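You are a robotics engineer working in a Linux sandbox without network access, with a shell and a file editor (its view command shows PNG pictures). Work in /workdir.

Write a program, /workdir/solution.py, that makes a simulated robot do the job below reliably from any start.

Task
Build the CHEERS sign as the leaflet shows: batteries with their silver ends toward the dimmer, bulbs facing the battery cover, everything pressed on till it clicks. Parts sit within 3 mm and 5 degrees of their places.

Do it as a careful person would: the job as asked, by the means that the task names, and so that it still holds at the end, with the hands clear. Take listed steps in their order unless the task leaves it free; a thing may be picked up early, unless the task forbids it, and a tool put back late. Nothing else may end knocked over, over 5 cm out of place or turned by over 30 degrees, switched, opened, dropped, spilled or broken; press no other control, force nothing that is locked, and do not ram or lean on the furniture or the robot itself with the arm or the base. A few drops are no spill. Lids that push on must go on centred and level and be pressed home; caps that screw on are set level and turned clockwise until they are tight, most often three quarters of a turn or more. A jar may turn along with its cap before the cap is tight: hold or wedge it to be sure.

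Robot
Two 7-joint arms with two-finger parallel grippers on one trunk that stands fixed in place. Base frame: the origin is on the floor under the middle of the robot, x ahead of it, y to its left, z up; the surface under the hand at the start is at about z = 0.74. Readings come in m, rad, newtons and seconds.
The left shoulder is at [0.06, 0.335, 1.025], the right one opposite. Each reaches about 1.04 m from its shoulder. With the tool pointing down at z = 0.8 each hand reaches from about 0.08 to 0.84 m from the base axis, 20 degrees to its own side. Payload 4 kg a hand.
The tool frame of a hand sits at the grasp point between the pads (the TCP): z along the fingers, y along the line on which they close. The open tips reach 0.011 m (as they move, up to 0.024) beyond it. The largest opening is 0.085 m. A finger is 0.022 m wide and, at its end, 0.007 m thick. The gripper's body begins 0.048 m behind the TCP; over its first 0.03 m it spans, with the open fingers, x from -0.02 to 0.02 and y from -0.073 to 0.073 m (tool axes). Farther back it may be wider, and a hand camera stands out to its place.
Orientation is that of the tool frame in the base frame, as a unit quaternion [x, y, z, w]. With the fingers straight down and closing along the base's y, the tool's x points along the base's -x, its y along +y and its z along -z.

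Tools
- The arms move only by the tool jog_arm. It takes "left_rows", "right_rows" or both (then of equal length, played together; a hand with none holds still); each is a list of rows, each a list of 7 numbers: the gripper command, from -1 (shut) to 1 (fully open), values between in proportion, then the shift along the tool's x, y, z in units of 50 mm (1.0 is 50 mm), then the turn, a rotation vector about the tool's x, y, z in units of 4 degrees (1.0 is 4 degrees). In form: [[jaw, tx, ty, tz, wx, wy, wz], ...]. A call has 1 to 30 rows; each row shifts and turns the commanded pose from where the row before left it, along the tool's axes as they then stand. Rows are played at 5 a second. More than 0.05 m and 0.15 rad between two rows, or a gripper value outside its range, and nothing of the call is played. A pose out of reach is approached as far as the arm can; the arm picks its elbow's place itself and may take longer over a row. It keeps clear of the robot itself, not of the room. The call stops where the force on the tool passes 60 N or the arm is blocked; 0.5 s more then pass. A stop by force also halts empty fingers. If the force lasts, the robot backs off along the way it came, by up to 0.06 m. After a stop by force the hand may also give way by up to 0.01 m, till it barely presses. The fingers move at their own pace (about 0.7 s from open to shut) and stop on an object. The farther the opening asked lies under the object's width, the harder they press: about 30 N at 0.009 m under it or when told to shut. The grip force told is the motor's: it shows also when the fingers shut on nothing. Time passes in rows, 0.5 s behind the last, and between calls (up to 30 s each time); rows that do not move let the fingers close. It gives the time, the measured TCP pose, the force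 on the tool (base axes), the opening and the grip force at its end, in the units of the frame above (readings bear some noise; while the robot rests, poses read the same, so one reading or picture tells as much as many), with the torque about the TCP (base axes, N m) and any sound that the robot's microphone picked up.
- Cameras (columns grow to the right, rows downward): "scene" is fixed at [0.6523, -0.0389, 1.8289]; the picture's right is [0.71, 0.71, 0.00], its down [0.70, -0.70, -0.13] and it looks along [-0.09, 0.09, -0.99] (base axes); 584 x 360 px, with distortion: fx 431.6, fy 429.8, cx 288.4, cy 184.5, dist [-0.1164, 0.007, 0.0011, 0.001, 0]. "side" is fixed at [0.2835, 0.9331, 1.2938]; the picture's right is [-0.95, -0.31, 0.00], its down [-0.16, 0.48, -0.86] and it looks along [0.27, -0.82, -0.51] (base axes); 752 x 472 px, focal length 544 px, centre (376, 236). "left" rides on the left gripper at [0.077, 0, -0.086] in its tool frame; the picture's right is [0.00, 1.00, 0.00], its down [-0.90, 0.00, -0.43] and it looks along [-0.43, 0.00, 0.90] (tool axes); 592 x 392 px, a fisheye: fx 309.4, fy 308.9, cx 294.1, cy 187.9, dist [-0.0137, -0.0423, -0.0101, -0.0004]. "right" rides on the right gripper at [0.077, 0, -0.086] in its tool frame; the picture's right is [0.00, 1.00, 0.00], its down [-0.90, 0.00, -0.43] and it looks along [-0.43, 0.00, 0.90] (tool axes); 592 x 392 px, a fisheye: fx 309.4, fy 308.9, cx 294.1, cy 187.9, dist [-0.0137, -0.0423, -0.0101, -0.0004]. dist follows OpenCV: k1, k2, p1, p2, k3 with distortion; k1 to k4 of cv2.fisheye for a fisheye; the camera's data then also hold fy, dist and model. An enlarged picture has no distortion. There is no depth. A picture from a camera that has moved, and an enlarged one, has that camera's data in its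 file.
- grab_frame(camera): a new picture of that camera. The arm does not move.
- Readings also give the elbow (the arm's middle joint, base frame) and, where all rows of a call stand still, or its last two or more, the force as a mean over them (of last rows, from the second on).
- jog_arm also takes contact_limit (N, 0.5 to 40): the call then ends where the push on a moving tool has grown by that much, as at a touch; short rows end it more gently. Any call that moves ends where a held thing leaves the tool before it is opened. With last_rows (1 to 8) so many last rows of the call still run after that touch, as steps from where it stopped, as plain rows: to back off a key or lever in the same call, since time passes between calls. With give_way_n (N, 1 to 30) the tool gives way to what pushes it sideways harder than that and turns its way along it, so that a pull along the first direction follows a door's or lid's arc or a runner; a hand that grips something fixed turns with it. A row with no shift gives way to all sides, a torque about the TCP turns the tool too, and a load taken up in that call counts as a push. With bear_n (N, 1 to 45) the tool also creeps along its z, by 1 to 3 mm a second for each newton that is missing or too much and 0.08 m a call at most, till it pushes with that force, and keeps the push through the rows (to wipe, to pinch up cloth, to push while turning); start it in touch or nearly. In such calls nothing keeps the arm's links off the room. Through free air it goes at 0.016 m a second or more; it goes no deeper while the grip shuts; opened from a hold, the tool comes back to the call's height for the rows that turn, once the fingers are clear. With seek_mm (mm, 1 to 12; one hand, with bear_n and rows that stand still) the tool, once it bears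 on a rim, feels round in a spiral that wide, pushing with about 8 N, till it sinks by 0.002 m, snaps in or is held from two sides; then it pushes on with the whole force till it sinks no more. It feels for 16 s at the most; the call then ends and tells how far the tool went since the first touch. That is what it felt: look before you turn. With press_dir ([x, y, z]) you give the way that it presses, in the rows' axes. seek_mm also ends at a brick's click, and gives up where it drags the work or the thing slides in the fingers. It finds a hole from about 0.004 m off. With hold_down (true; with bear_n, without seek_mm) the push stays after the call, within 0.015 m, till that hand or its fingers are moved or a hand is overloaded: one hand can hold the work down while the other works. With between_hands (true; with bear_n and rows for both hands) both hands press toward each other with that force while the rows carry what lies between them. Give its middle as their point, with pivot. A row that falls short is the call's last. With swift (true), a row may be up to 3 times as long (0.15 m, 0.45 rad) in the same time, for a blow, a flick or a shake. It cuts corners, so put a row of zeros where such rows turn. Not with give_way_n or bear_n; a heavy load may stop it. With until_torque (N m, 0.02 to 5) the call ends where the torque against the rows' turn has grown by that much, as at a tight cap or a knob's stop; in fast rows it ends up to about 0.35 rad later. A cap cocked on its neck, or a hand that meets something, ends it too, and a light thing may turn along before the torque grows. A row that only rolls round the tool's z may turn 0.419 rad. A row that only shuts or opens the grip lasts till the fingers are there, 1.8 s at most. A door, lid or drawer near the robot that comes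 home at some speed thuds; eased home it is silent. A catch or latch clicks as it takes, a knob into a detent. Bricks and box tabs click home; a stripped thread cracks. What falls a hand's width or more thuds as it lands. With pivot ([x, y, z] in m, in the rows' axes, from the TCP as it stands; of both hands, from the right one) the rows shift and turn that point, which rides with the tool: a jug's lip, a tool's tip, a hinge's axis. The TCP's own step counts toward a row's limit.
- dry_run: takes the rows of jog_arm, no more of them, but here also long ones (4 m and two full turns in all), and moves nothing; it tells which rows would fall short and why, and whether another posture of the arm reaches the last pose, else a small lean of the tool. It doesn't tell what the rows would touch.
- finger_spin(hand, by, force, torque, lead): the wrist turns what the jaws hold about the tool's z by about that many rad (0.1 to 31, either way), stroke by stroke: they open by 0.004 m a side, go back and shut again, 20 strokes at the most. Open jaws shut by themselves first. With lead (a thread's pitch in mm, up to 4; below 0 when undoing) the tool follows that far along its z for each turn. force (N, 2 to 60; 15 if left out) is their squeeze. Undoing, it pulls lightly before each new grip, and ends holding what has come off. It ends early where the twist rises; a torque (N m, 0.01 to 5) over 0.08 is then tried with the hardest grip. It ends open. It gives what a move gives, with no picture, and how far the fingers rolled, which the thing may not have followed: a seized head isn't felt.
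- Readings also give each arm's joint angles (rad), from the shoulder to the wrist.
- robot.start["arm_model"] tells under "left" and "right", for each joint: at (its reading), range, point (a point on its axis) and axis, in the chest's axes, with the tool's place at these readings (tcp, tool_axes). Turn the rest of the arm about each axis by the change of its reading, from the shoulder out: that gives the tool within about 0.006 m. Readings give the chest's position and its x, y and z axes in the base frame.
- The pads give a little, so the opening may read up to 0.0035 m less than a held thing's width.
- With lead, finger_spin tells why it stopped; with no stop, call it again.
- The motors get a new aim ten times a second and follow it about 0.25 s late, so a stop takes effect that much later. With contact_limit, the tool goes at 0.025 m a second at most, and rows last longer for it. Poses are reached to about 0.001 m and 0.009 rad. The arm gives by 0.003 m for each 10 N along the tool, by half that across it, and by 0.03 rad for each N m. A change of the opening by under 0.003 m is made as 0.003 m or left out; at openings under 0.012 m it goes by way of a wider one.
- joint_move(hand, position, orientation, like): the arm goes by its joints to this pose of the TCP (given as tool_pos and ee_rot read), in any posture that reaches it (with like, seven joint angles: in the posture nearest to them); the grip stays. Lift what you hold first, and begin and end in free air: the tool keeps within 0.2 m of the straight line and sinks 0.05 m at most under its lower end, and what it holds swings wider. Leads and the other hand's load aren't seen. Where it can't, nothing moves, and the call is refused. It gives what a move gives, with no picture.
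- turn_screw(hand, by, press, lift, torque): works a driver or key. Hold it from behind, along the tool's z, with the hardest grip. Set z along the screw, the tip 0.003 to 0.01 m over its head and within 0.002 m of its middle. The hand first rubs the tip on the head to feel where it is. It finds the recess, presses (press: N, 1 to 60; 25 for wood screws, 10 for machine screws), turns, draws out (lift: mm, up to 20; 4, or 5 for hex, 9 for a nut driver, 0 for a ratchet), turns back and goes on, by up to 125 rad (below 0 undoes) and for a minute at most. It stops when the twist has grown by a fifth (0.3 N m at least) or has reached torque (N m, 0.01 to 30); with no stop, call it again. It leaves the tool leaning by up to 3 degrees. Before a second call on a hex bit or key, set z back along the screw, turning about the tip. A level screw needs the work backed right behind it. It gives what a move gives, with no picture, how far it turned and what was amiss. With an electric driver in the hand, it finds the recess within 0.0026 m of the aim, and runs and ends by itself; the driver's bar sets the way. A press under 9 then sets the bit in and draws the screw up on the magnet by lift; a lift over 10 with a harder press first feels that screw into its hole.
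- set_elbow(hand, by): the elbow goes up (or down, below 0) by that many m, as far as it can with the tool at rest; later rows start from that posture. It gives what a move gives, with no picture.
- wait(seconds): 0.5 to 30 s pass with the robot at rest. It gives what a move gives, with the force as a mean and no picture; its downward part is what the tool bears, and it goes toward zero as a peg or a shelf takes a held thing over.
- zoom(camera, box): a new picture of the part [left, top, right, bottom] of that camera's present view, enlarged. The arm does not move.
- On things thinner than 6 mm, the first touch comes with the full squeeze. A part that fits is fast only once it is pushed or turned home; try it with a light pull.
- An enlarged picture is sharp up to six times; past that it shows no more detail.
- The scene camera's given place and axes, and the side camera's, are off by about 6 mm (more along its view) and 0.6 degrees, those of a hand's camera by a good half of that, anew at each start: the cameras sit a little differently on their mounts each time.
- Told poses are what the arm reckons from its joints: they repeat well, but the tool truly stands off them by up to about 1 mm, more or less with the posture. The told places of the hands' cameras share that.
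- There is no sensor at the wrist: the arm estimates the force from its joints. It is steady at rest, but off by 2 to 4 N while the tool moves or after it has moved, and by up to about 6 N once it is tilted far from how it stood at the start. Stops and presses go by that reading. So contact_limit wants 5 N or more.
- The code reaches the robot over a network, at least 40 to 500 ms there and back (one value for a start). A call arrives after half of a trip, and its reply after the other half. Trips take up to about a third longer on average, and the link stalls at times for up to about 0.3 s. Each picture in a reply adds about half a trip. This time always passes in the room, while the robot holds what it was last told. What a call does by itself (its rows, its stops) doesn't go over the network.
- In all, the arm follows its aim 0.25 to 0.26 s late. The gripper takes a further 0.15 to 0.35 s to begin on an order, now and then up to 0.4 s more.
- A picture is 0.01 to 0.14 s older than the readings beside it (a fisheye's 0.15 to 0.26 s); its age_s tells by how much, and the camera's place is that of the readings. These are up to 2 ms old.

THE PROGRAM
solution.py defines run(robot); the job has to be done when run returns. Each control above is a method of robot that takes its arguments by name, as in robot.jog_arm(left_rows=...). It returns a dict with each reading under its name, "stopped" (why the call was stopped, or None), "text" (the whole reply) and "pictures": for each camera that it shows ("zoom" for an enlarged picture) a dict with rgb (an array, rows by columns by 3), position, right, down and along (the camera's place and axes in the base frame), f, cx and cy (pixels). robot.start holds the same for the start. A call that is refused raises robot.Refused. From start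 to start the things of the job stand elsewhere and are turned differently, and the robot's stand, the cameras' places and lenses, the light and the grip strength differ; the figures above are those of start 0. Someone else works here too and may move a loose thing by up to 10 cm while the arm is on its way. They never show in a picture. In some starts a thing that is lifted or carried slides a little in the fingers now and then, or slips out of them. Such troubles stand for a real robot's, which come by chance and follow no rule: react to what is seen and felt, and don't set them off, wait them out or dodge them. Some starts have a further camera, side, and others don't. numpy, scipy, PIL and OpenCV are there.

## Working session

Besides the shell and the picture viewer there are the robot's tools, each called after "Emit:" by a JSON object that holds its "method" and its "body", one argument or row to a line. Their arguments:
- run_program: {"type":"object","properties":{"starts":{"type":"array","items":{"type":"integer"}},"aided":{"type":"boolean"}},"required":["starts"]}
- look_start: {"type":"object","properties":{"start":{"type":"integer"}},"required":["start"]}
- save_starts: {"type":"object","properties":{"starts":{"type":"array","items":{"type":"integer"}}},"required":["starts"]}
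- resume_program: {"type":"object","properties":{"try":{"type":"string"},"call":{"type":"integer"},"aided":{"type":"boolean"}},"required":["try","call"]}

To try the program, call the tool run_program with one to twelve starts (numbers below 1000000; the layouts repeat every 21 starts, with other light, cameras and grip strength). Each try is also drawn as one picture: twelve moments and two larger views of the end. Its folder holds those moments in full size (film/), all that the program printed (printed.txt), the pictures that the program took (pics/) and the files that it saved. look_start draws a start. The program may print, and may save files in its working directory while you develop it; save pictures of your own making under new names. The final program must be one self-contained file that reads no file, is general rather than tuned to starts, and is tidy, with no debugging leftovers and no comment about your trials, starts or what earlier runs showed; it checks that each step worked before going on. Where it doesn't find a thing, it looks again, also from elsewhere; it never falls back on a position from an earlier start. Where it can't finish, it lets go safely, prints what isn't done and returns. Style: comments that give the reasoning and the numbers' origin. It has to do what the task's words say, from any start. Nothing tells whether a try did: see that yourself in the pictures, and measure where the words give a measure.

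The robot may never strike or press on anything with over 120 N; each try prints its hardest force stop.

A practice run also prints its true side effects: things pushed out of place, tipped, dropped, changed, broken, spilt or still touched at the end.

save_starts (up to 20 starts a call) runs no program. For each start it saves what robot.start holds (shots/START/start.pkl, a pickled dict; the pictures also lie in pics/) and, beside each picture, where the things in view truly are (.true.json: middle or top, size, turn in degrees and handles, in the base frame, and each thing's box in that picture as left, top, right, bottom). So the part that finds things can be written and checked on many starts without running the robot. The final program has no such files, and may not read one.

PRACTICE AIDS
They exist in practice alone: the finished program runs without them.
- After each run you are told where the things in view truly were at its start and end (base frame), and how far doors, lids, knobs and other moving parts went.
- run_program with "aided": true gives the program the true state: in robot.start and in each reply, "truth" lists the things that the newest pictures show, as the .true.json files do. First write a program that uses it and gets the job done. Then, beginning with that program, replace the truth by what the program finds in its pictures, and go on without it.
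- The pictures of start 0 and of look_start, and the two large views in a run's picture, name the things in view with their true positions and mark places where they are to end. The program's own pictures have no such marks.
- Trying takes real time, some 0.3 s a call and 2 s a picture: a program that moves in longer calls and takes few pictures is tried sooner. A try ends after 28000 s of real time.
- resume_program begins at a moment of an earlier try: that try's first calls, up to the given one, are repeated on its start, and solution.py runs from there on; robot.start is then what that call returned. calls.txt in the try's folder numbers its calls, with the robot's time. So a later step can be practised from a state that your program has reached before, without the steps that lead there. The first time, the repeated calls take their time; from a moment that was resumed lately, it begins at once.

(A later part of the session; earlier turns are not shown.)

```bash
cd /workdir && wc -l src/*.py && cat src/p1_geometry.py src/p2_shapes.py
```

```text
   94 src/exp_core.py
   80 src/p1_geometry.py
  161 src/p2_shapes.py
  306 src/p3_vision.py
  171 src/p4_table.py
  117 src/p5_arm.py
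  351 src/p6_planner.py
  335 src/p7_job.py
   91 src/z_dev.py
 1706 total
import itertools
from dataclasses import dataclass, replace
from functools import lru_cache

import cv2
import numpy as np
from scipy.spatial.transform import Rotation

# ------------------------------------------------------------------------------------------
# Poses. Lengths are in mm throughout, and a pose is a 4 x 4 matrix.
# ------------------------------------------------------------------------------------------

TABLE_Z = 740.0   # from the task; the base's height is measured again in the pictures
inv = np.linalg.inv


def shift(x=0.0, y=0.0, z=0.0):
    pose = np.eye(4)
    pose[:3, 3] = x, y, z
    return pose


def spin(axis, angle):
    """Rotation matrices about one coordinate axis, for an array of angles in rad."""
    i, j = (axis + 1) % 3, (axis + 2) % 3
    matrix = np.zeros(np.shape(angle) + (3, 3))
    matrix[..., axis, axis] = 1
    matrix[..., i, i] = matrix[..., j, j] = np.cos(angle)
    matrix[..., j, i] = np.sin(angle)
    matrix[..., i, j] = -np.sin(angle)
    return matrix


def turn(axis, degrees):
    pose = np.eye(4)
    pose[:3, :3] = spin("xyz".index(axis), np.radians(degrees))
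    return pose


def twist(step):
    """The pose for three shifts in mm and a rotation vector in degrees."""
    pose = shift(*step[:3])
    pose[:3, :3] = Rotation.from_rotvec(step[3:], degrees=True).as_matrix()
    return pose


def untwist(pose):
    return np.r_[pose[:3, 3], Rotation.from_matrix(pose[:3, :3]).as_rotvec(degrees=True)]


def carry(pose, points):
    """Points moved by one pose, or by each of a stack of poses."""
    return points @ np.swapaxes(pose[..., :3, :3], -1, -2) + pose[..., None, :3, 3]


def raised(pose, height):
    return shift(z=height) @ pose


def norm(vectors):
    return np.linalg.norm(vectors, axis=-1)


def angle(first, second):
    """Degrees between two unit vectors."""
    return np.degrees(np.arccos(np.clip(np.dot(first, second), -1, 1)))


def slant(tool):
    """Degrees between a tool's fingers and straight down."""
    return angle(tool[:3, 2], (0, 0, -1))


def heading(vector):
    return np.degrees(np.arctan2(vector[1], vector[0]))


DOWN = turn("y", 180)   # fingers straight down, closing along y, camera on the -x side


# ------------------------------------------------------------------------------------------
# The kit and the gripper. A shape is a list of convex solids (colour, corner points), listed
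# from low z to high z. All sizes were measured in calibrated close-ups.
# ------------------------------------------------------------------------------------------

TABLE, YELLOW, GREEN, BLUE, BLACK, BROWN, CREAM, GREY, TAN, BRASS, RED, UNKNOWN = range(12)


def block(xs, ys, zs):
    return np.array(list(itertools.product(xs, ys, zs)), float)


def bevelled(xs, ys, zs, bevel):
    inner = [(low + bevel, high - bevel) for low, high in (xs, ys, zs)]
    return np.vstack([block(xs, *inner[1:]), block(inner[0], ys, inner[2]), block(*inner[:2], zs)])


def arc(x, y, radius, first, last, steps):
    angles = np.radians(np.linspace(first, last, steps + 1))
    return list(zip(x + radius * np.cos(angles), y + radius * np.sin(angles)))


def prism(outline, axis, ends):
    return np.vstack([np.insert(np.array(outline, float), axis, end, axis=1) for end in ends])


def rod(axis, middle, radius, ends, steps=24):
    return prism(arc(*middle, radius, 0, 360, steps)[1:], axis, ends)


def skin(xs, ys, zs, spacing):
    """Points all over the faces of a box, for collision tests."""
    axes = [np.linspace(a, b, int(np.ceil(abs(b - a) / spacing)) + 1) for a, b in (xs, ys, zs)]
    points = np.stack(np.meshgrid(*axes), -1).reshape(-1, 3)
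    return points[((points == points.min(0)) | (points == points.max(0))).any(1)]


BODY = (-8.5, 9)   # a figure's front and back


def strokes(*paths):
    """A letter's body: mitred strokes, 12 wide, along paths of (x, z)."""
    solids = []
    for path in map(np.array, paths):
        along = np.diff(path, axis=0) / norm(np.diff(path, axis=0))[:, None]
        across = np.vstack([along[0], along, along[-1]]) @ [[0, 1], [-1, 0]]
        mitre = across[:-1] + across[1:]
        mitre *= 12 / norm(mitre)[:, None] ** 2
        for i in range(len(path) - 1):
            quad = np.vstack([path[i:i + 2] + mitre[i:i + 2], path[i:i + 2] - mitre[i:i + 2]])
            solids.append((YELLOW, prism(quad, 1, BODY)))
    return solids


# A figure stands on its foot at z = 0 and has its bulbs on the -y face.
FOOT = [(BLACK, bevelled((-23.5, 23.5), (-11.5, 11.5), (0, 14), 0.3))]
FIGURES = {
    "C": strokes([(19, 70), *arc(-2, 56, 14, 90, 180, 3), *arc(-2, 34, 14, 180, 270, 3), (19, 20)]),
    "H": strokes([(-16, 14), (-16, 76)], [(16, 14), (16, 76)], [(-16, 45), (16, 45)]),
    "E": strokes([(19, 70), (-16, 70), (-16, 20), (19, 20)], [(-16, 45), (13, 45)]),
    "R": strokes([(-16, 14), (-16, 70), *arc(2, 57, 13, 90, -90, 5), (-16, 44)],
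                 [(2, 44), (16, 22), (16, 14)]),
    "S": strokes([(19, 70), *arc(-3, 57.5, 12.5, 90, 270, 5), *arc(3, 32.5, 12.5, 90, -90, 5),
                  (-19, 20)]),
    "shamrock": [(GREEN, block((-4.5, 4.5), BODY, (14, 54))),
                 (GREEN, block((-7, 7), BODY, (42, 55))),
                 *[(GREEN, rod(1, leaf, 10.4, BODY, 16))
                   for leaf in ((-12, 44.5), (12, 44.5), (0, 62.5))]],
}

# The base: x runs toward the dimmer, y from the battery holders to the figures' sockets.
BASE_TOP = 26.0
SOCKETS = [(54 * (i - 3.5), 27) for i in range(8)]
HOLDERS = [(-43 + 58 * i, -24) for i in (-1, 0, 1)]
DIMMER = (130, -24)


def base_solids():
    solids = [(BROWN, bevelled((-225, 225), (-50, 50), (0, BASE_TOP), 1.0)),
              (BRASS, rod(2, DIMMER, 20.1, (26, 26.05), 48))]
    for x, y in SOCKETS:
        solids.append((BLACK, block((x - 24.5, x + 24.5), (y - 12.5, y + 12.5), (26, 26.05))))
        solids += [(UNKNOWN, rod(2, (x + side, y), 2.3, (26, 36), 6)) for side in (-9.5, 9.5)]
    for x, y in HOLDERS:
        solids.append((BLACK, block((x - 29, x + 29), (y - 11.5, y + 11.5), (26, 30))))
        for end in (-1, 1):
            solids.append((BLACK, block((x + 26 * end, x + 29 * end), (y - 11.5, y + 11.5), (30, 45))))
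            solids += [(BLACK, block((x + 14 * end, x + 26 * end), (y + 7.5 * side, y + 11 * side),
                                     (30, 41))) for side in (-1, 1)]
    return solids + [(UNKNOWN, rod(2, DIMMER, 3, (26, 37), 12))]


SHAPES = {
    **{name: FOOT + body for name, body in FIGURES.items()},
    "battery": [(BLUE, rod(2, (0, 0), 7, (-24.7, 11))), (GREY, rod(2, (0, 0), 7, (11, 24)))],
    "cover": [(BLACK, bevelled((-92, 92), (-15.5, 15.5), (0, 23), 0.4))],
    "knob": [(GREY, rod(2, (0, 0), 11.3, (0, 16.5))), (CREAM, rod(2, (0, 0), 10.8, (16.5, 17.2)))],
    "base": base_solids(),
    "rest": [(TAN, block((-125, 125), (-10.5, 10.5), (0, 6)))],
    # An A3 board that leans back by 27 degrees, in strips so that a relief can follow its slope.
    "leaflet": [(UNKNOWN, carry(turn("x", -27), block((-215, 215), (-3, 6), (z, z + 30))))
                for z in range(0, 300, 30)],
}
CORNERS = {kind: np.vstack([points for _, points in solids]) for kind, solids in SHAPES.items()}
BOUNDS = {kind: np.c_[points.min(0), points.max(0)] for kind, points in CORNERS.items()}


def lying(kind, *turns):
    """Poses in which a thing rests on the plane z = 0, with its middle over the origin."""
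    poses = [pose @ shift(*-BOUNDS[kind].mean(1)) for pose in turns]
    return [raised(pose, -carry(pose, CORNERS[kind])[:, 2].min()) for pose in poses]


# A figure lies at 92 degrees, not 90, because its foot is thicker than its body.
UPRIGHT = np.eye(4)
RESTS = {
    **{kind: lying(kind, UPRIGHT, turn("x", 92), turn("x", -92), turn("y", 91), turn("y", -91))
       for kind in FIGURES},
    "battery": lying("battery", turn("y", 90)),
    **{kind: lying(kind, UPRIGHT) for kind in ("cover", "knob", "base", "rest")},
}
# Degrees after which a thing that is turned about its z looks, and fits, the same again.
SYMMETRY = {"knob": 15, "cover": 180, "rest": 180}


def twins(kind):
    return [turn("z", yaw) for yaw in range(0, 360, SYMMETRY.get(kind, 360))]


@dataclass(eq=False)
class Thing:
    kind: str
    pose: np.ndarray
    seat: np.ndarray = None   # once it is fitted: its pose in the base's frame

    @property
    def middle(self):
        return carry(self.pose, BOUNDS[self.kind].mean(1))[0]


def fingertip(opening):
    """How far the tips reach past the TCP: the fingers swing on links 59.3 long."""
    return np.sqrt(59.3 ** 2 - (opening / 2 - 5) ** 2) - 35


def finger_boxes(opening, tip):
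    """Pads and their backing, as (xs, ys, zs) in the tool's frame."""
    return [((-11, 11), (side * (opening / 2 + inner), side * (opening / 2 + outer)), zs)
            for side in (-1, 1)
            for inner, outer, zs in ((0, 7.5, (tip - 38, tip)), (7.5, 13.5, (tip - 45, tip - 6)))]


def hand_boxes(opening, tip):
    """The rest of the gripper: knuckles, palm, wrist, camera, and the boxes on the wrist."""
    knuckles = [((-18, 18), (side * min(opening / 2, 22), side * (opening / 2 + 32)), (-95, tip - 42))
                for side in (-1, 1)]
    return knuckles + [((-20, 20), (-42, 42), (-95, -48)), ((-40, 40), (-40, 40), (-200, -92)),
                       ((63, 99), (-15, 15), (-118, -82)), ((-57, -35), (-16, 16), (-124, -84)),
                       ((35, 80), (-45, 45), (-165, -140))]
```

```bash
cd /workdir && cat src/p3_vision.py src/p4_table.py
```

```text
# ------------------------------------------------------------------------------------------
# Seeing. The shapes are drawn into a picture and compared with it: coarsely by their colours,
# then finely by their edges.
# ------------------------------------------------------------------------------------------

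# Typical colours as red, green and blue relative to the table's, in the order of the names.
SHADES = np.array([(0.9, 0.9, 0.9), (1.03, 0.82, 0.27), (0.26, 0.67, 0.39), (0.29, 0.41, 0.68),
                   (0.22, 0.22, 0.21), (0.43, 0.31, 0.24), (1.15, 1.14, 1.11), (0.7, 0.7, 0.68),
                   (0.85, 0.68, 0.46), (0.91, 0.75, 0.38), (0.5, 0.15, 0.13), (1, 1, 1)])
# The colour by which each kind is looked for.
SOUGHT = {YELLOW: ("C", "H", "E", "R", "S"), GREEN: ("shamrock",), BLUE: ("battery",),
          TAN: ("rest",), BLACK: ("cover",), CREAM: ("knob",)}


def tones(rgb):
    """Brightness, which shadows change and so counts less, and two hues, which they leave."""
    red, green, blue = np.moveaxis(np.log(rgb + 0.03), -1, 0)
    return np.stack([0.2 * (red + green + blue), red - blue, green - (red + blue) / 2], -1)


def balanced(rgb):
    """The picture divided by the table's colour, which takes out cast, exposure and vignette."""
    rgb = rgb.astype(np.float32)
    small = cv2.resize(rgb, None, fx=0.125, fy=0.125, interpolation=cv2.INTER_AREA)
    light, pale = small.mean(2), np.ptp(small, axis=2) < 0.3 * small.max(2)
    if pale.sum() < 50:
        return rgb / max(rgb.max(), 1)
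    table = pale & (light > 0.75 * np.percentile(light[pale], 90))
    white = np.median(small[table], 0)
    table &= np.ptp(small / white, axis=2) < 0.12
    weight = cv2.GaussianBlur(table.astype(np.float32), (0, 0), 7)[..., None]
    local = (cv2.GaussianBlur(small * table[..., None], (0, 0), 7) + 0.02 * white) / (weight + 0.02)
    return rgb / cv2.resize(np.maximum(local, 1), rgb.shape[1::-1])


def classify(rgb):
    """A colour name for each pixel; the limits lie midway between the SHADES."""
    red, green, blue = np.moveaxis(cv2.GaussianBlur(rgb, (0, 0), 1.0) + 0.01, -1, 0)
    light = (red + green + blue) / 3
    rules = {GREEN: (green > 1.35 * red) & (green > 1.15 * blue),
             BLUE: (blue > 1.35 * red) & (blue > 1.15 * green),
             RED: (green < 0.52 * red) & (red > 0.2),
             YELLOW: (blue < 0.55 * green) & (red > 0.25),
             TAN: (blue < 0.68 * red) & (green > 0.75 * red) & (light > 0.38),
             BROWN: (blue < 0.76 * red) & (green < 0.86 * red),
             BLACK: light < 0.36,
             CREAM: light > 1.06}
    return np.select(list(rules.values()), list(rules), TABLE).astype(np.uint8)


def grown(mask, pixels):
    disc = cv2.getStructuringElement(cv2.MORPH_ELLIPSE, (2 * pixels + 1, 2 * pixels + 1))
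    return cv2.dilate(mask.astype(np.uint8), disc) > 0


def fill(canvas, outline, value):
    cv2.fillConvexPoly(canvas, np.round(outline * 16).astype(np.int32), value, shift=4)


class View:
    """One enlarged (so undistorted) picture from a hand's camera."""

    def __init__(self, picture, mount, blinds):
        """mount corrects the camera's told pose; blinds are the robot's own solids."""
        self.told = shift(*1000 * np.array(picture["position"]))
        self.told[:3, :3] = np.c_[picture["right"], picture["down"], picture["along"]]
        self.mount = mount
        self.focal, self.centre = picture["f"], np.array([picture["cx"], picture["cy"]])
        self.rgb = balanced(picture["rgb"])
        self.colours = classify(self.rgb)
        blind = np.zeros_like(self.colours)
        for _, _, outline in self.silhouettes([(UNKNOWN, solid) for solid in blinds], np.eye(4)):
            fill(blind, outline, 1)
        self.blind = grown(blind, 3)
        self.fringe = grown(np.pad(self.blind[1:-1, 1:-1], 1, constant_values=True), 4)

    @property
    def camera(self):
        return self.told @ self.mount.pose

    def distance(self, thing):
        return norm(thing.middle - self.camera[:3, 3])

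    def pixels(self, points, pose=UPRIGHT):
        local = carry(inv(self.camera) @ pose, points)
        return self.focal * local[:, :2] / np.maximum(local[:, 2:], 1) + self.centre

    def ray(self, pixel):
        return self.camera[:3, :3] @ np.r_[(pixel - self.centre) / self.focal, 1]

    def ground(self, pixel, height):
        """Where a pixel's ray meets a level plane."""
        ray = self.ray(pixel)
        return self.camera[:3, 3] + ray * (height - self.camera[2, 3]) / min(ray[2], -1e-3)

    def read(self, image, pixels, outside):
        column, row = np.round(pixels).astype(int).T
        inside = (column >= 0) & (row >= 0) & (column < image.shape[1]) & (row < image.shape[0])
        return np.where(inside, image[row * inside, column * inside], outside)

    def shows_whole(self, thing):
        return not self.read(self.fringe, self.pixels(thing_skin(thing.kind), thing.pose), True).any()

    def silhouettes(self, solids, pose):
        """Colour, corners and pixels of each solid's outline, the hindmost solid first."""
        seen_from = inv(self.camera) @ pose
        below = inv(seen_from)[2, 3] < solids[0][1][:, 2].max()
        for colour, corners in solids[::-1] if below else solids:
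            # What lies less than 25 mm ahead of the lens is cut off.
            depth = corners @ seen_from[2, :3] + seen_from[2, 3] - 25
            front = depth > 0
            if not front.any():
                continue
            if not front.all():
                share = depth[front, None] / (depth[front, None] - depth[~front])
                cuts = corners[front, None] + share[..., None] * (corners[~front] - corners[front, None])
                corners = np.vstack([corners[front], cuts.reshape(-1, 3)])
            local = carry(seen_from, corners)
            pixels = self.focal * local[:, :2] / local[:, 2:] + self.centre
            hull = cv2.convexHull(pixels.astype(np.float32), returnPoints=False).ravel()
            yield colour, corners[hull], pixels[hull]

    def drawing(self, things):
        """The colour that each pixel should have, and the index of the thing that it shows."""
        base = next((thing for thing in things if thing.kind == "base"), None)

        def layer(thing):
            if thing is base or thing.kind == "rest":
                return (2 if thing is base else 0), 0
            behind = False
            if base:   # the base hides what lies beyond the face of it that is turned away
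                point, eye = carry(inv(base.pose), np.array([thing.middle, self.camera[:3, 3]]))
                nearest = np.clip(point, (-225, -50, 0), (225, 50, BASE_TOP))
                behind = (eye - nearest) @ (point - nearest) < 0
            return (1 if behind else 3), -self.distance(thing)

        colours, owners = np.zeros_like(self.colours), np.full_like(self.colours, 255)
        for thing in sorted(things, key=layer):
            for colour, _, outline in self.silhouettes(SHAPES[thing.kind], thing.pose):
                fill(colours, outline, colour)
                fill(owners, outline, things.index(thing))
        colours[self.blind], owners[self.blind] = UNKNOWN, 254
        return colours, owners

    def rim(self, thing, things, drawing):
        """Points every 2 mm along the thing's visible edges, with the edges' outward normals in
        the picture and the step in tone that is expected across them."""
        found = [(np.zeros((0, 3)), np.zeros((0, 2)), np.zeros(0, int))]
        for colour, corners, pixels in self.silhouettes(SHAPES[thing.kind], thing.pose):
            sides, steps = np.roll(corners, -1, 0) - corners, np.roll(pixels, -1, 0) - pixels
            run = np.r_[0, np.cumsum(norm(sides))]
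            marks = np.arange(1, run[-1], 2.0)
            side = np.searchsorted(run, marks) - 1
            points = corners[side] + sides[side] * ((marks - run[side]) / norm(sides[side]))[:, None]
            normals = steps[side] @ [[0, -1], [1, 0]] / (norm(steps[side])[:, None] + 1e-9)
            found.append((points, normals, np.full(len(side), colour)))
        points, normals, inner = map(np.concatenate, zip(*found))
        colours, owners = drawing
        pixels = self.pixels(points, thing.pose)
        outer = self.read(colours, pixels + 2.5 * normals, UNKNOWN)
        keep = ((self.read(colours, pixels - 2 * normals, UNKNOWN) == inner) & (inner != UNKNOWN)
                & (self.read(owners, pixels - 2 * normals, 255) == things.index(thing))
                & (outer != inner) & (outer != UNKNOWN)
                & ~((inner == GREY) & (outer == TABLE)))   # grey on the table looks like shadow
        return points[keep], normals[keep], tones(SHADES[inner[keep]]) - tones(SHADES[outer[keep]])

    def edges(self, pixels, normals, contrast, span):
        """How far along its normal each edge truly lies, within span pixels; nan if unseen."""
        if not len(pixels):
            return np.zeros(0)
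        steps = np.arange(-span - 3, span + 4)
        grid = (pixels[:, None] + steps[:, None] * normals[:, None]).astype(np.float32)
        along = (normals @ [[0, 1], [-1, 0]]).astype(np.float32)[:, None]
        profile = sum(cv2.remap(self.rgb, grid + k * along, None, cv2.INTER_LINEAR,
                                borderMode=cv2.BORDER_REPLICATE) for k in (-1, 0, 1)) / 3
        tone = np.einsum("nsc,nc->ns", tones(profile), contrast) / norm(contrast)[:, None] ** 2
        drop = tone[:, 1:-5] + tone[:, 2:-4] - tone[:, 4:-2] - tone[:, 5:-1]
        best = np.argmax(np.sqrt(np.maximum(drop, 0)) * (1 - 0.3 * (steps[3:-3] / span) ** 2), 1)
        # The fraction of a pixel comes from the plain colours: the logarithm would bias it.
        rows = np.arange(len(pixels))
        window = profile[rows[:, None], best[:, None] + np.arange(7)]
        slope = np.einsum("nsc,nc->ns", np.diff(window, axis=1), window[:, -1] - window[:, 0])
        slope = np.maximum(slope, 1e-6) ** 2
        offset = best - span + slope @ np.arange(-2.5, 3) / slope.sum(1)
        return np.where(drop[rows, best] > 0.4, offset, np.nan)

    def judge(self, thing, things):
        """The share of the thing that is in sight, and how well the picture bears it out (0..1)."""
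        colours, owners = drawing = self.drawing(things)
        mine = owners == things.index(thing)
        probes = self.pixels(skin(*BOUNDS[thing.kind], 12), thing.pose)
        in_sight = np.isin(self.read(owners, probes, 254), (255, things.index(thing))).mean()
        points, normals, contrast = self.rim(thing, things, drawing)
        if len(points) < 8:
            return 0.0, 0.0
        pixels = self.pixels(points, thing.pose)
        slack = 1 + 0.8 * self.focal / self.distance(thing)
        on_edge = np.mean(abs(self.edges(pixels, normals, contrast, int(slack) + 2)) < slack)
        # Its colours must be where they are drawn, and not in its gaps: a C also fits on an E.
        box = np.zeros_like(colours)
        for _, _, outline in self.silhouettes([(UNKNOWN, block(*BOUNDS[thing.kind]))], thing.pose):
            fill(box, outline, 1)
        telling = mine & ~np.isin(colours, (GREY, UNKNOWN, BRASS))
        spilt = (box > 0) & (owners == 255) & (self.colours == YELLOW)
        coloured = (telling & (self.colours == colours)).sum() / max((telling | spilt).sum(), 1)
        return in_sight, min(coloured, on_edge + 0.15)


@dataclass
class Freedom:
    """Lets adjust() move an item's pose; spread is the expected error along and about the
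    axes of frame, in mm and degrees."""
    item: object
    frame: np.ndarray
    spread: tuple


def sliding(thing, mm=20.0, degrees=20.0):
    return Freedom(thing, shift(*thing.middle), (mm, mm, 0, 0, 0, degrees))


def adjust(views, things, freedoms, spans):
    """Move poses till their edges lie on the pictures' edges, seeking these over ever smaller
    spans (in mm). Returns the mean miss in pixels, with misses capped at 2."""
    starts = [freedom.item.pose for freedom in freedoms]
    spread = np.concatenate([freedom.spread for freedom in freedoms]).astype(float)
    free = np.flatnonzero(spread)
    movers = [freedom.item for freedom in freedoms if freedom.item in things]

    def apply(values):
        steps = np.zeros(len(spread))
        steps[free] = values * spread[free]
        for freedom, start, step in zip(freedoms, starts, steps.reshape(-1, 6)):
            freedom.item.pose = freedom.frame @ twist(step) @ inv(freedom.frame) @ start

    def misses(values):
        apply(values)
        return np.concatenate([(view.pixels(points, thing.pose) * normals).sum(1) - found
                               for view, thing, points, normals, found, _ in matches])

    values = np.zeros(len(free))
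    for span in spans:
        matches = []
        for view in views:
            drawing = view.drawing(things)
            for thing in movers:
                points, normals, contrast = view.rim(thing, things, drawing)
                pixels = view.pixels(points, thing.pose)
                reach = int(np.clip(span * view.focal / view.distance(thing), 2, 60))
                found = (pixels * normals).sum(1) + view.edges(pixels, normals, contrast, reach)
                matches.append((view, thing, points, normals, found, np.full(len(found), reach)))
        scale = np.maximum(0.7, np.concatenate([match[-1] for match in matches]) / 4)
        miss = misses(values)
        seen = np.isfinite(miss)
        slopes = np.array([misses(values + 1e-4 * step) - miss for step in np.eye(len(free))]).T[seen] * 1e4
        change = np.zeros(len(free))
        for _ in range(6):
            # Neighbouring points err alike, so each counts as if it were three times as noisy.
            weight = 1 / (scale[seen] ** 2 + (miss[seen] + slopes @ change) ** 2) / 9
            change = -np.linalg.solve(slopes.T * weight @ slopes + np.eye(len(free)),
                                      slopes.T * weight @ miss[seen] + values)
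        values = values + change
        miss = misses(values)
    return np.fmin(abs(miss), 2).mean() if len(miss) else 2.0


def best_match(view, evidence, blob, kinds, floor):
    """The thing, of these kinds and in any resting pose, that best covers a blob of pixels.
    evidence names each pixel's colour, or UNKNOWN where that tells nothing."""
    rows, columns = np.nonzero(blob)
    centre = np.array([columns.mean(), rows.mean()])
    spot = view.ground(centre, floor + 12)
    length = np.ptp(BOUNDS[kinds[0]], axis=1).max()
    size = view.focal * length / norm(spot - view.camera[:3, 3])
    zoom = 40 / size   # the thing is drawn some 40 pixels long, on a square of 80
    margin = int(np.clip(zoom * max(np.ptp(rows), np.ptp(columns)) / 2 - 10, 8, 40))
    side = 80 + 2 * margin
    patch = cv2.warpAffine(evidence, np.c_[zoom * np.eye(2), side / 2 - zoom * centre], (side, side),
                           flags=cv2.INTER_NEAREST, borderValue=UNKNOWN)
    names = sorted({colour for colour, _ in SHAPES[kinds[0]]} - {GREY, UNKNOWN})
    votes = np.dstack([np.where(patch == name, 1, np.where(patch == UNKNOWN, -0.1, -1))
                       for name in names]).astype(np.float32)

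    def trial(kind, rest, yaw, at):
        pose = shift(at[0], at[1], floor) @ turn("z", yaw) @ rest
        middle = Thing(kind, pose).middle
        origin = view.pixels(middle)[0]
        sketch = np.zeros((80, 80), np.uint8)
        for colour, _, outline in view.silhouettes(SHAPES[kind], pose):
            fill(sketch, zoom * (outline - origin) + 40, colour)
        template = np.dstack([sketch == name for name in names]).astype(np.float32)
        _, score, _, where = cv2.minMaxLoc(cv2.matchTemplate(votes, template, cv2.TM_CCORR))
        return score, kind, rest, yaw, view.ground(centre + (np.array(where) - margin) / zoom, middle[2])

    def score(result):
        return result[0]

    coarse = [max((trial(kind, rest, yaw, spot) for yaw in range(0, SYMMETRY.get(kind, 360), 12)),
                  key=score)
              for kind in kinds for rest in RESTS[kind]]
    _, kind, rest, yaw, at = max((trial(kind, rest, yaw + more, at)
                                  for _, kind, rest, yaw, at in sorted(coarse, key=score)[-6:]
                                  for more in range(-9, 10, 3)), key=score)
    return Thing(kind, shift(at[0], at[1], floor) @ turn("z", yaw) @ rest)


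def sighted_leaflet(first, second, base):
    """The leaflet, from its print as matched between two views; None if it isn't seen."""
    sift = cv2.SIFT_create(3000)
    (marks_1, looks_1), (marks_2, looks_2) = (
        sift.detectAndCompute(np.clip(180 * view.rgb.mean(2), 0, 255).astype(np.uint8),
                              (~view.blind).astype(np.uint8)) for view in (first, second))
    if min(len(marks_1), len(marks_2)) < 2:
        return None
    points = []
    for match, runner_up in cv2.BFMatcher().knnMatch(looks_1, looks_2, k=2):
        if match.distance < 0.8 * runner_up.distance:
            eyes = np.array([view.camera[:3, 3] for view in (first, second)])
            rays = np.array([first.ray(marks_1[match.queryIdx].pt), second.ray(marks_2[match.trainIdx].pt)])
            lengths = np.linalg.lstsq(np.c_[rays[0], -rays[1]], eyes[1] - eyes[0])[0]
            ends = eyes + lengths[:, None] * rays
            if norm(ends[0] - ends[1]) < 3:
                points.append(ends.mean(0) - base.pose[:3, 3])
    # It stands behind the base, and is the only thing there that is higher than the parts.
    x, y, z = np.reshape(points, (-1, 3)).T
    foot = x - z * np.tan(np.radians(27))
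    keep = (z > 35) & (z < 280) & (foot > 120) & (foot < 450) & (abs(y) < 400)
    for tolerance in (50, 25, 12):
        if keep.sum() < 12:
            return None
        line = np.polyfit(y[keep], foot[keep], 1)
        keep &= abs(np.polyval(line, y) - foot) < tolerance
    level = y + line[0] * z * np.tan(np.radians(27))
    middle = np.percentile(level[keep], (1, 99)).mean()
    return Thing("leaflet", shift(*base.pose[:2, 3], TABLE_Z) @ shift(np.polyval(line, middle), middle)
                 @ turn("z", -90 - np.degrees(np.arctan(line[0]))))


class Table:
    """What is known about the things on the table. Every picture brings it up to date."""

    # A blob smaller than this many mm2 (about a third of the thing's own) isn't followed up.
    SMALLEST = {TAN: 1500, YELLOW: 400, GREEN: 350, BLUE: 180, BLACK: 2200, CREAM: 170}
    # Matches as View.judge() gives them: a right pose scores about 0.9, a wrong one under 0.5.
    SURE, LIKELY = 0.8, 0.6

    def __init__(self):
        self.things = []
        self.base = None
        self.carried = None   # the thing that is in a hand

    def loose(self, kind=None):
        return [thing for thing in self.things if thing.kind in PINCHES and thing.seat is None
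                and kind in (None, thing.kind)]

    def carry_fitted(self):
        for thing in self.things:
            if thing.seat is not None:
                thing.pose = self.base.pose @ thing.seat

    def find_base(self, view):
        """Take the base from a view that shows all of it. Returns whether it was there."""
        for blob in self.blobs(view, view.colours == BROWN, 8000, whole=False)[:3]:
            base = best_match(view, np.where(view.blind, UNKNOWN, view.colours).astype(np.uint8),
                              blob, ("base",), TABLE_Z)
            scene = [base] + [replace(thing, pose=base.pose @ thing.seat)
                              for thing in self.things if thing.seat is not None]
            adjust([view], scene, [Freedom(base, shift(*base.middle), (30, 30, 5, 0, 0, 10))],
                   (15, 10, 6, 3, 2))
            in_sight, match = view.judge(base, scene)
            if in_sight > 0.7 and match > self.LIKELY:
                if self.base is None:
                    self.base = base
                    self.things.append(base)
                self.base.pose = raised(base.pose, TABLE_Z - base.pose[2, 3])
                self.carry_fitted()
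                return True
        return False

    def follow_base(self, view):
        """Measure the base again where it shows. Returns False if it has gone from its place."""
        if view.judge(self.base, self.things)[0] < 0.08 or view.distance(self.base) > 600:
            return True
        before = self.base.pose
        adjust([view], self.things, [sliding(self.base, 3, 1)], (6, 3, 1.5, 1))
        in_sight, match = view.judge(self.base, self.things)
        if match < self.LIKELY:
            self.base.pose = before
        self.carry_fitted()
        return match > 0.4 or in_sight < 0.2

    def update(self, view):
        """Measure the loose things in sight, forget those that have gone, and add new ones."""
        for thing in sorted(self.things, key=view.distance):
            if (thing.kind in ("base", "leaflet") or thing.seat is not None or thing is self.carried
                    or not self.well_placed(view, thing.middle)
                    or view.judge(thing, self.things)[0] < 0.7):
                continue
            self.measure(view, thing)
            match = view.judge(thing, self.things)[1]
            if match < self.LIKELY or match < self.SURE and view.shows_whole(thing):
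                self.things.remove(thing)
        for colour, kinds in SOUGHT.items():
            self.discover(view, colour, kinds)

    @staticmethod
    def well_placed(view, point):
        """Near enough, and seen steeply enough, to tell a part by its outline."""
        line = view.camera[:3, 3] - point
        return norm(line) < 600 and line[2] > 0.6 * norm(line)

    def measure(self, view, thing):
        """A thing is taken to lie as it did, unless a close view clearly fits another height
        or slope better: it may rest on something else."""
        miss = adjust([view], self.things, [sliding(thing)], (6, 3, 1.5, 1))
        if view.distance(thing) < 280 and thing.kind != "rest":
            before, middle = thing.pose, thing.middle
            roll = 0 if thing.kind == "battery" else 8
            frame = shift(*middle) @ turn("z", heading(before[:3, 2]))
            better = adjust([view], self.things, [Freedom(thing, frame, (8, 8, 6, roll, 8, 8))],
                            (4, 3, 1.5, 1))
            differs = abs(thing.middle - middle)[2] > 3 or angle(thing.pose[2, :3], before[2, :3]) > 5
            if better > 0.8 * miss or not differs:
                thing.pose = before

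    def floor(self, view, blob):
        """The height of what lies under a blob: the base, the cell rest or the table."""
        centre = np.argwhere(blob).mean(0)[::-1]
        for thing in self.things:
            if thing.kind in ("base", "rest"):
                top = TABLE_Z + (BASE_TOP if thing is self.base else BOUNDS["rest"][2, 1])
                spot = carry(inv(thing.pose), view.ground(centre, top + 10))[0]
                if np.all(abs(spot[:2]) < BOUNDS[thing.kind][:2, 1] + 2):
                    return top
        return TABLE_Z

    def blobs(self, view, mask, smallest, whole=True):
        """Patches of a mask that lie on the table, the largest first."""
        mask = cv2.morphologyEx(mask.astype(np.uint8), cv2.MORPH_OPEN, np.ones((3, 3)))
        _, labels, stats, centres = cv2.connectedComponentsWithStats(mask)
        found = []
        for label in 1 + np.argsort(-stats[1:, cv2.CC_STAT_AREA]):
            spot = view.ground(centres[label], TABLE_Z + 12)
            area = stats[label, cv2.CC_STAT_AREA] * (norm(spot - view.camera[:3, 3]) / view.focal) ** 2
            if area > smallest and (self.base is None or self.covers(spot)):
                blob = labels == label
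                if not whole or self.well_placed(view, spot) and not (blob & view.fringe).any():
                    found.append(blob)
        return found

    def covers(self, point):
        """The table's top reaches about 350 before the base, 510 behind and 660 to each side."""
        x, y = point[:2] - self.base.pose[:2, 3]
        return -340 < x < 420 and abs(y) < 640

    def discover(self, view, colour, kinds):
        tried = np.zeros_like(view.blind)
        for _ in range(12):
            drawn, owners = view.drawing(self.things)
            # What is drawn is explained, unless it is the base or the rest with something on it.
            beneath = [i for i, thing in enumerate(self.things) if thing.kind in ("base", "rest")]
            covered = (np.isin(owners, beneath) & ~grown(np.isin(drawn, (BRASS, UNKNOWN)), 2)
                       & ~grown(drawn == colour, 2) & (view.colours != drawn))
            evidence = np.where(grown(owners != 255, 2) & ~covered, UNKNOWN, view.colours).astype(np.uint8)
            blobs = self.blobs(view, (evidence == colour) & ~tried, self.SMALLEST[colour])
            if not blobs:
                return
            floor = TABLE_Z if colour == TAN else self.floor(view, blobs[0])
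            thing = best_match(view, evidence, blobs[0], kinds, floor)
            self.things.append(thing)
            self.measure(view, thing)
            in_sight, match = view.judge(thing, self.things)
            if in_sight < 0.6 or match < self.LIKELY:
                self.things.remove(thing)
                tried |= blobs[0]
```

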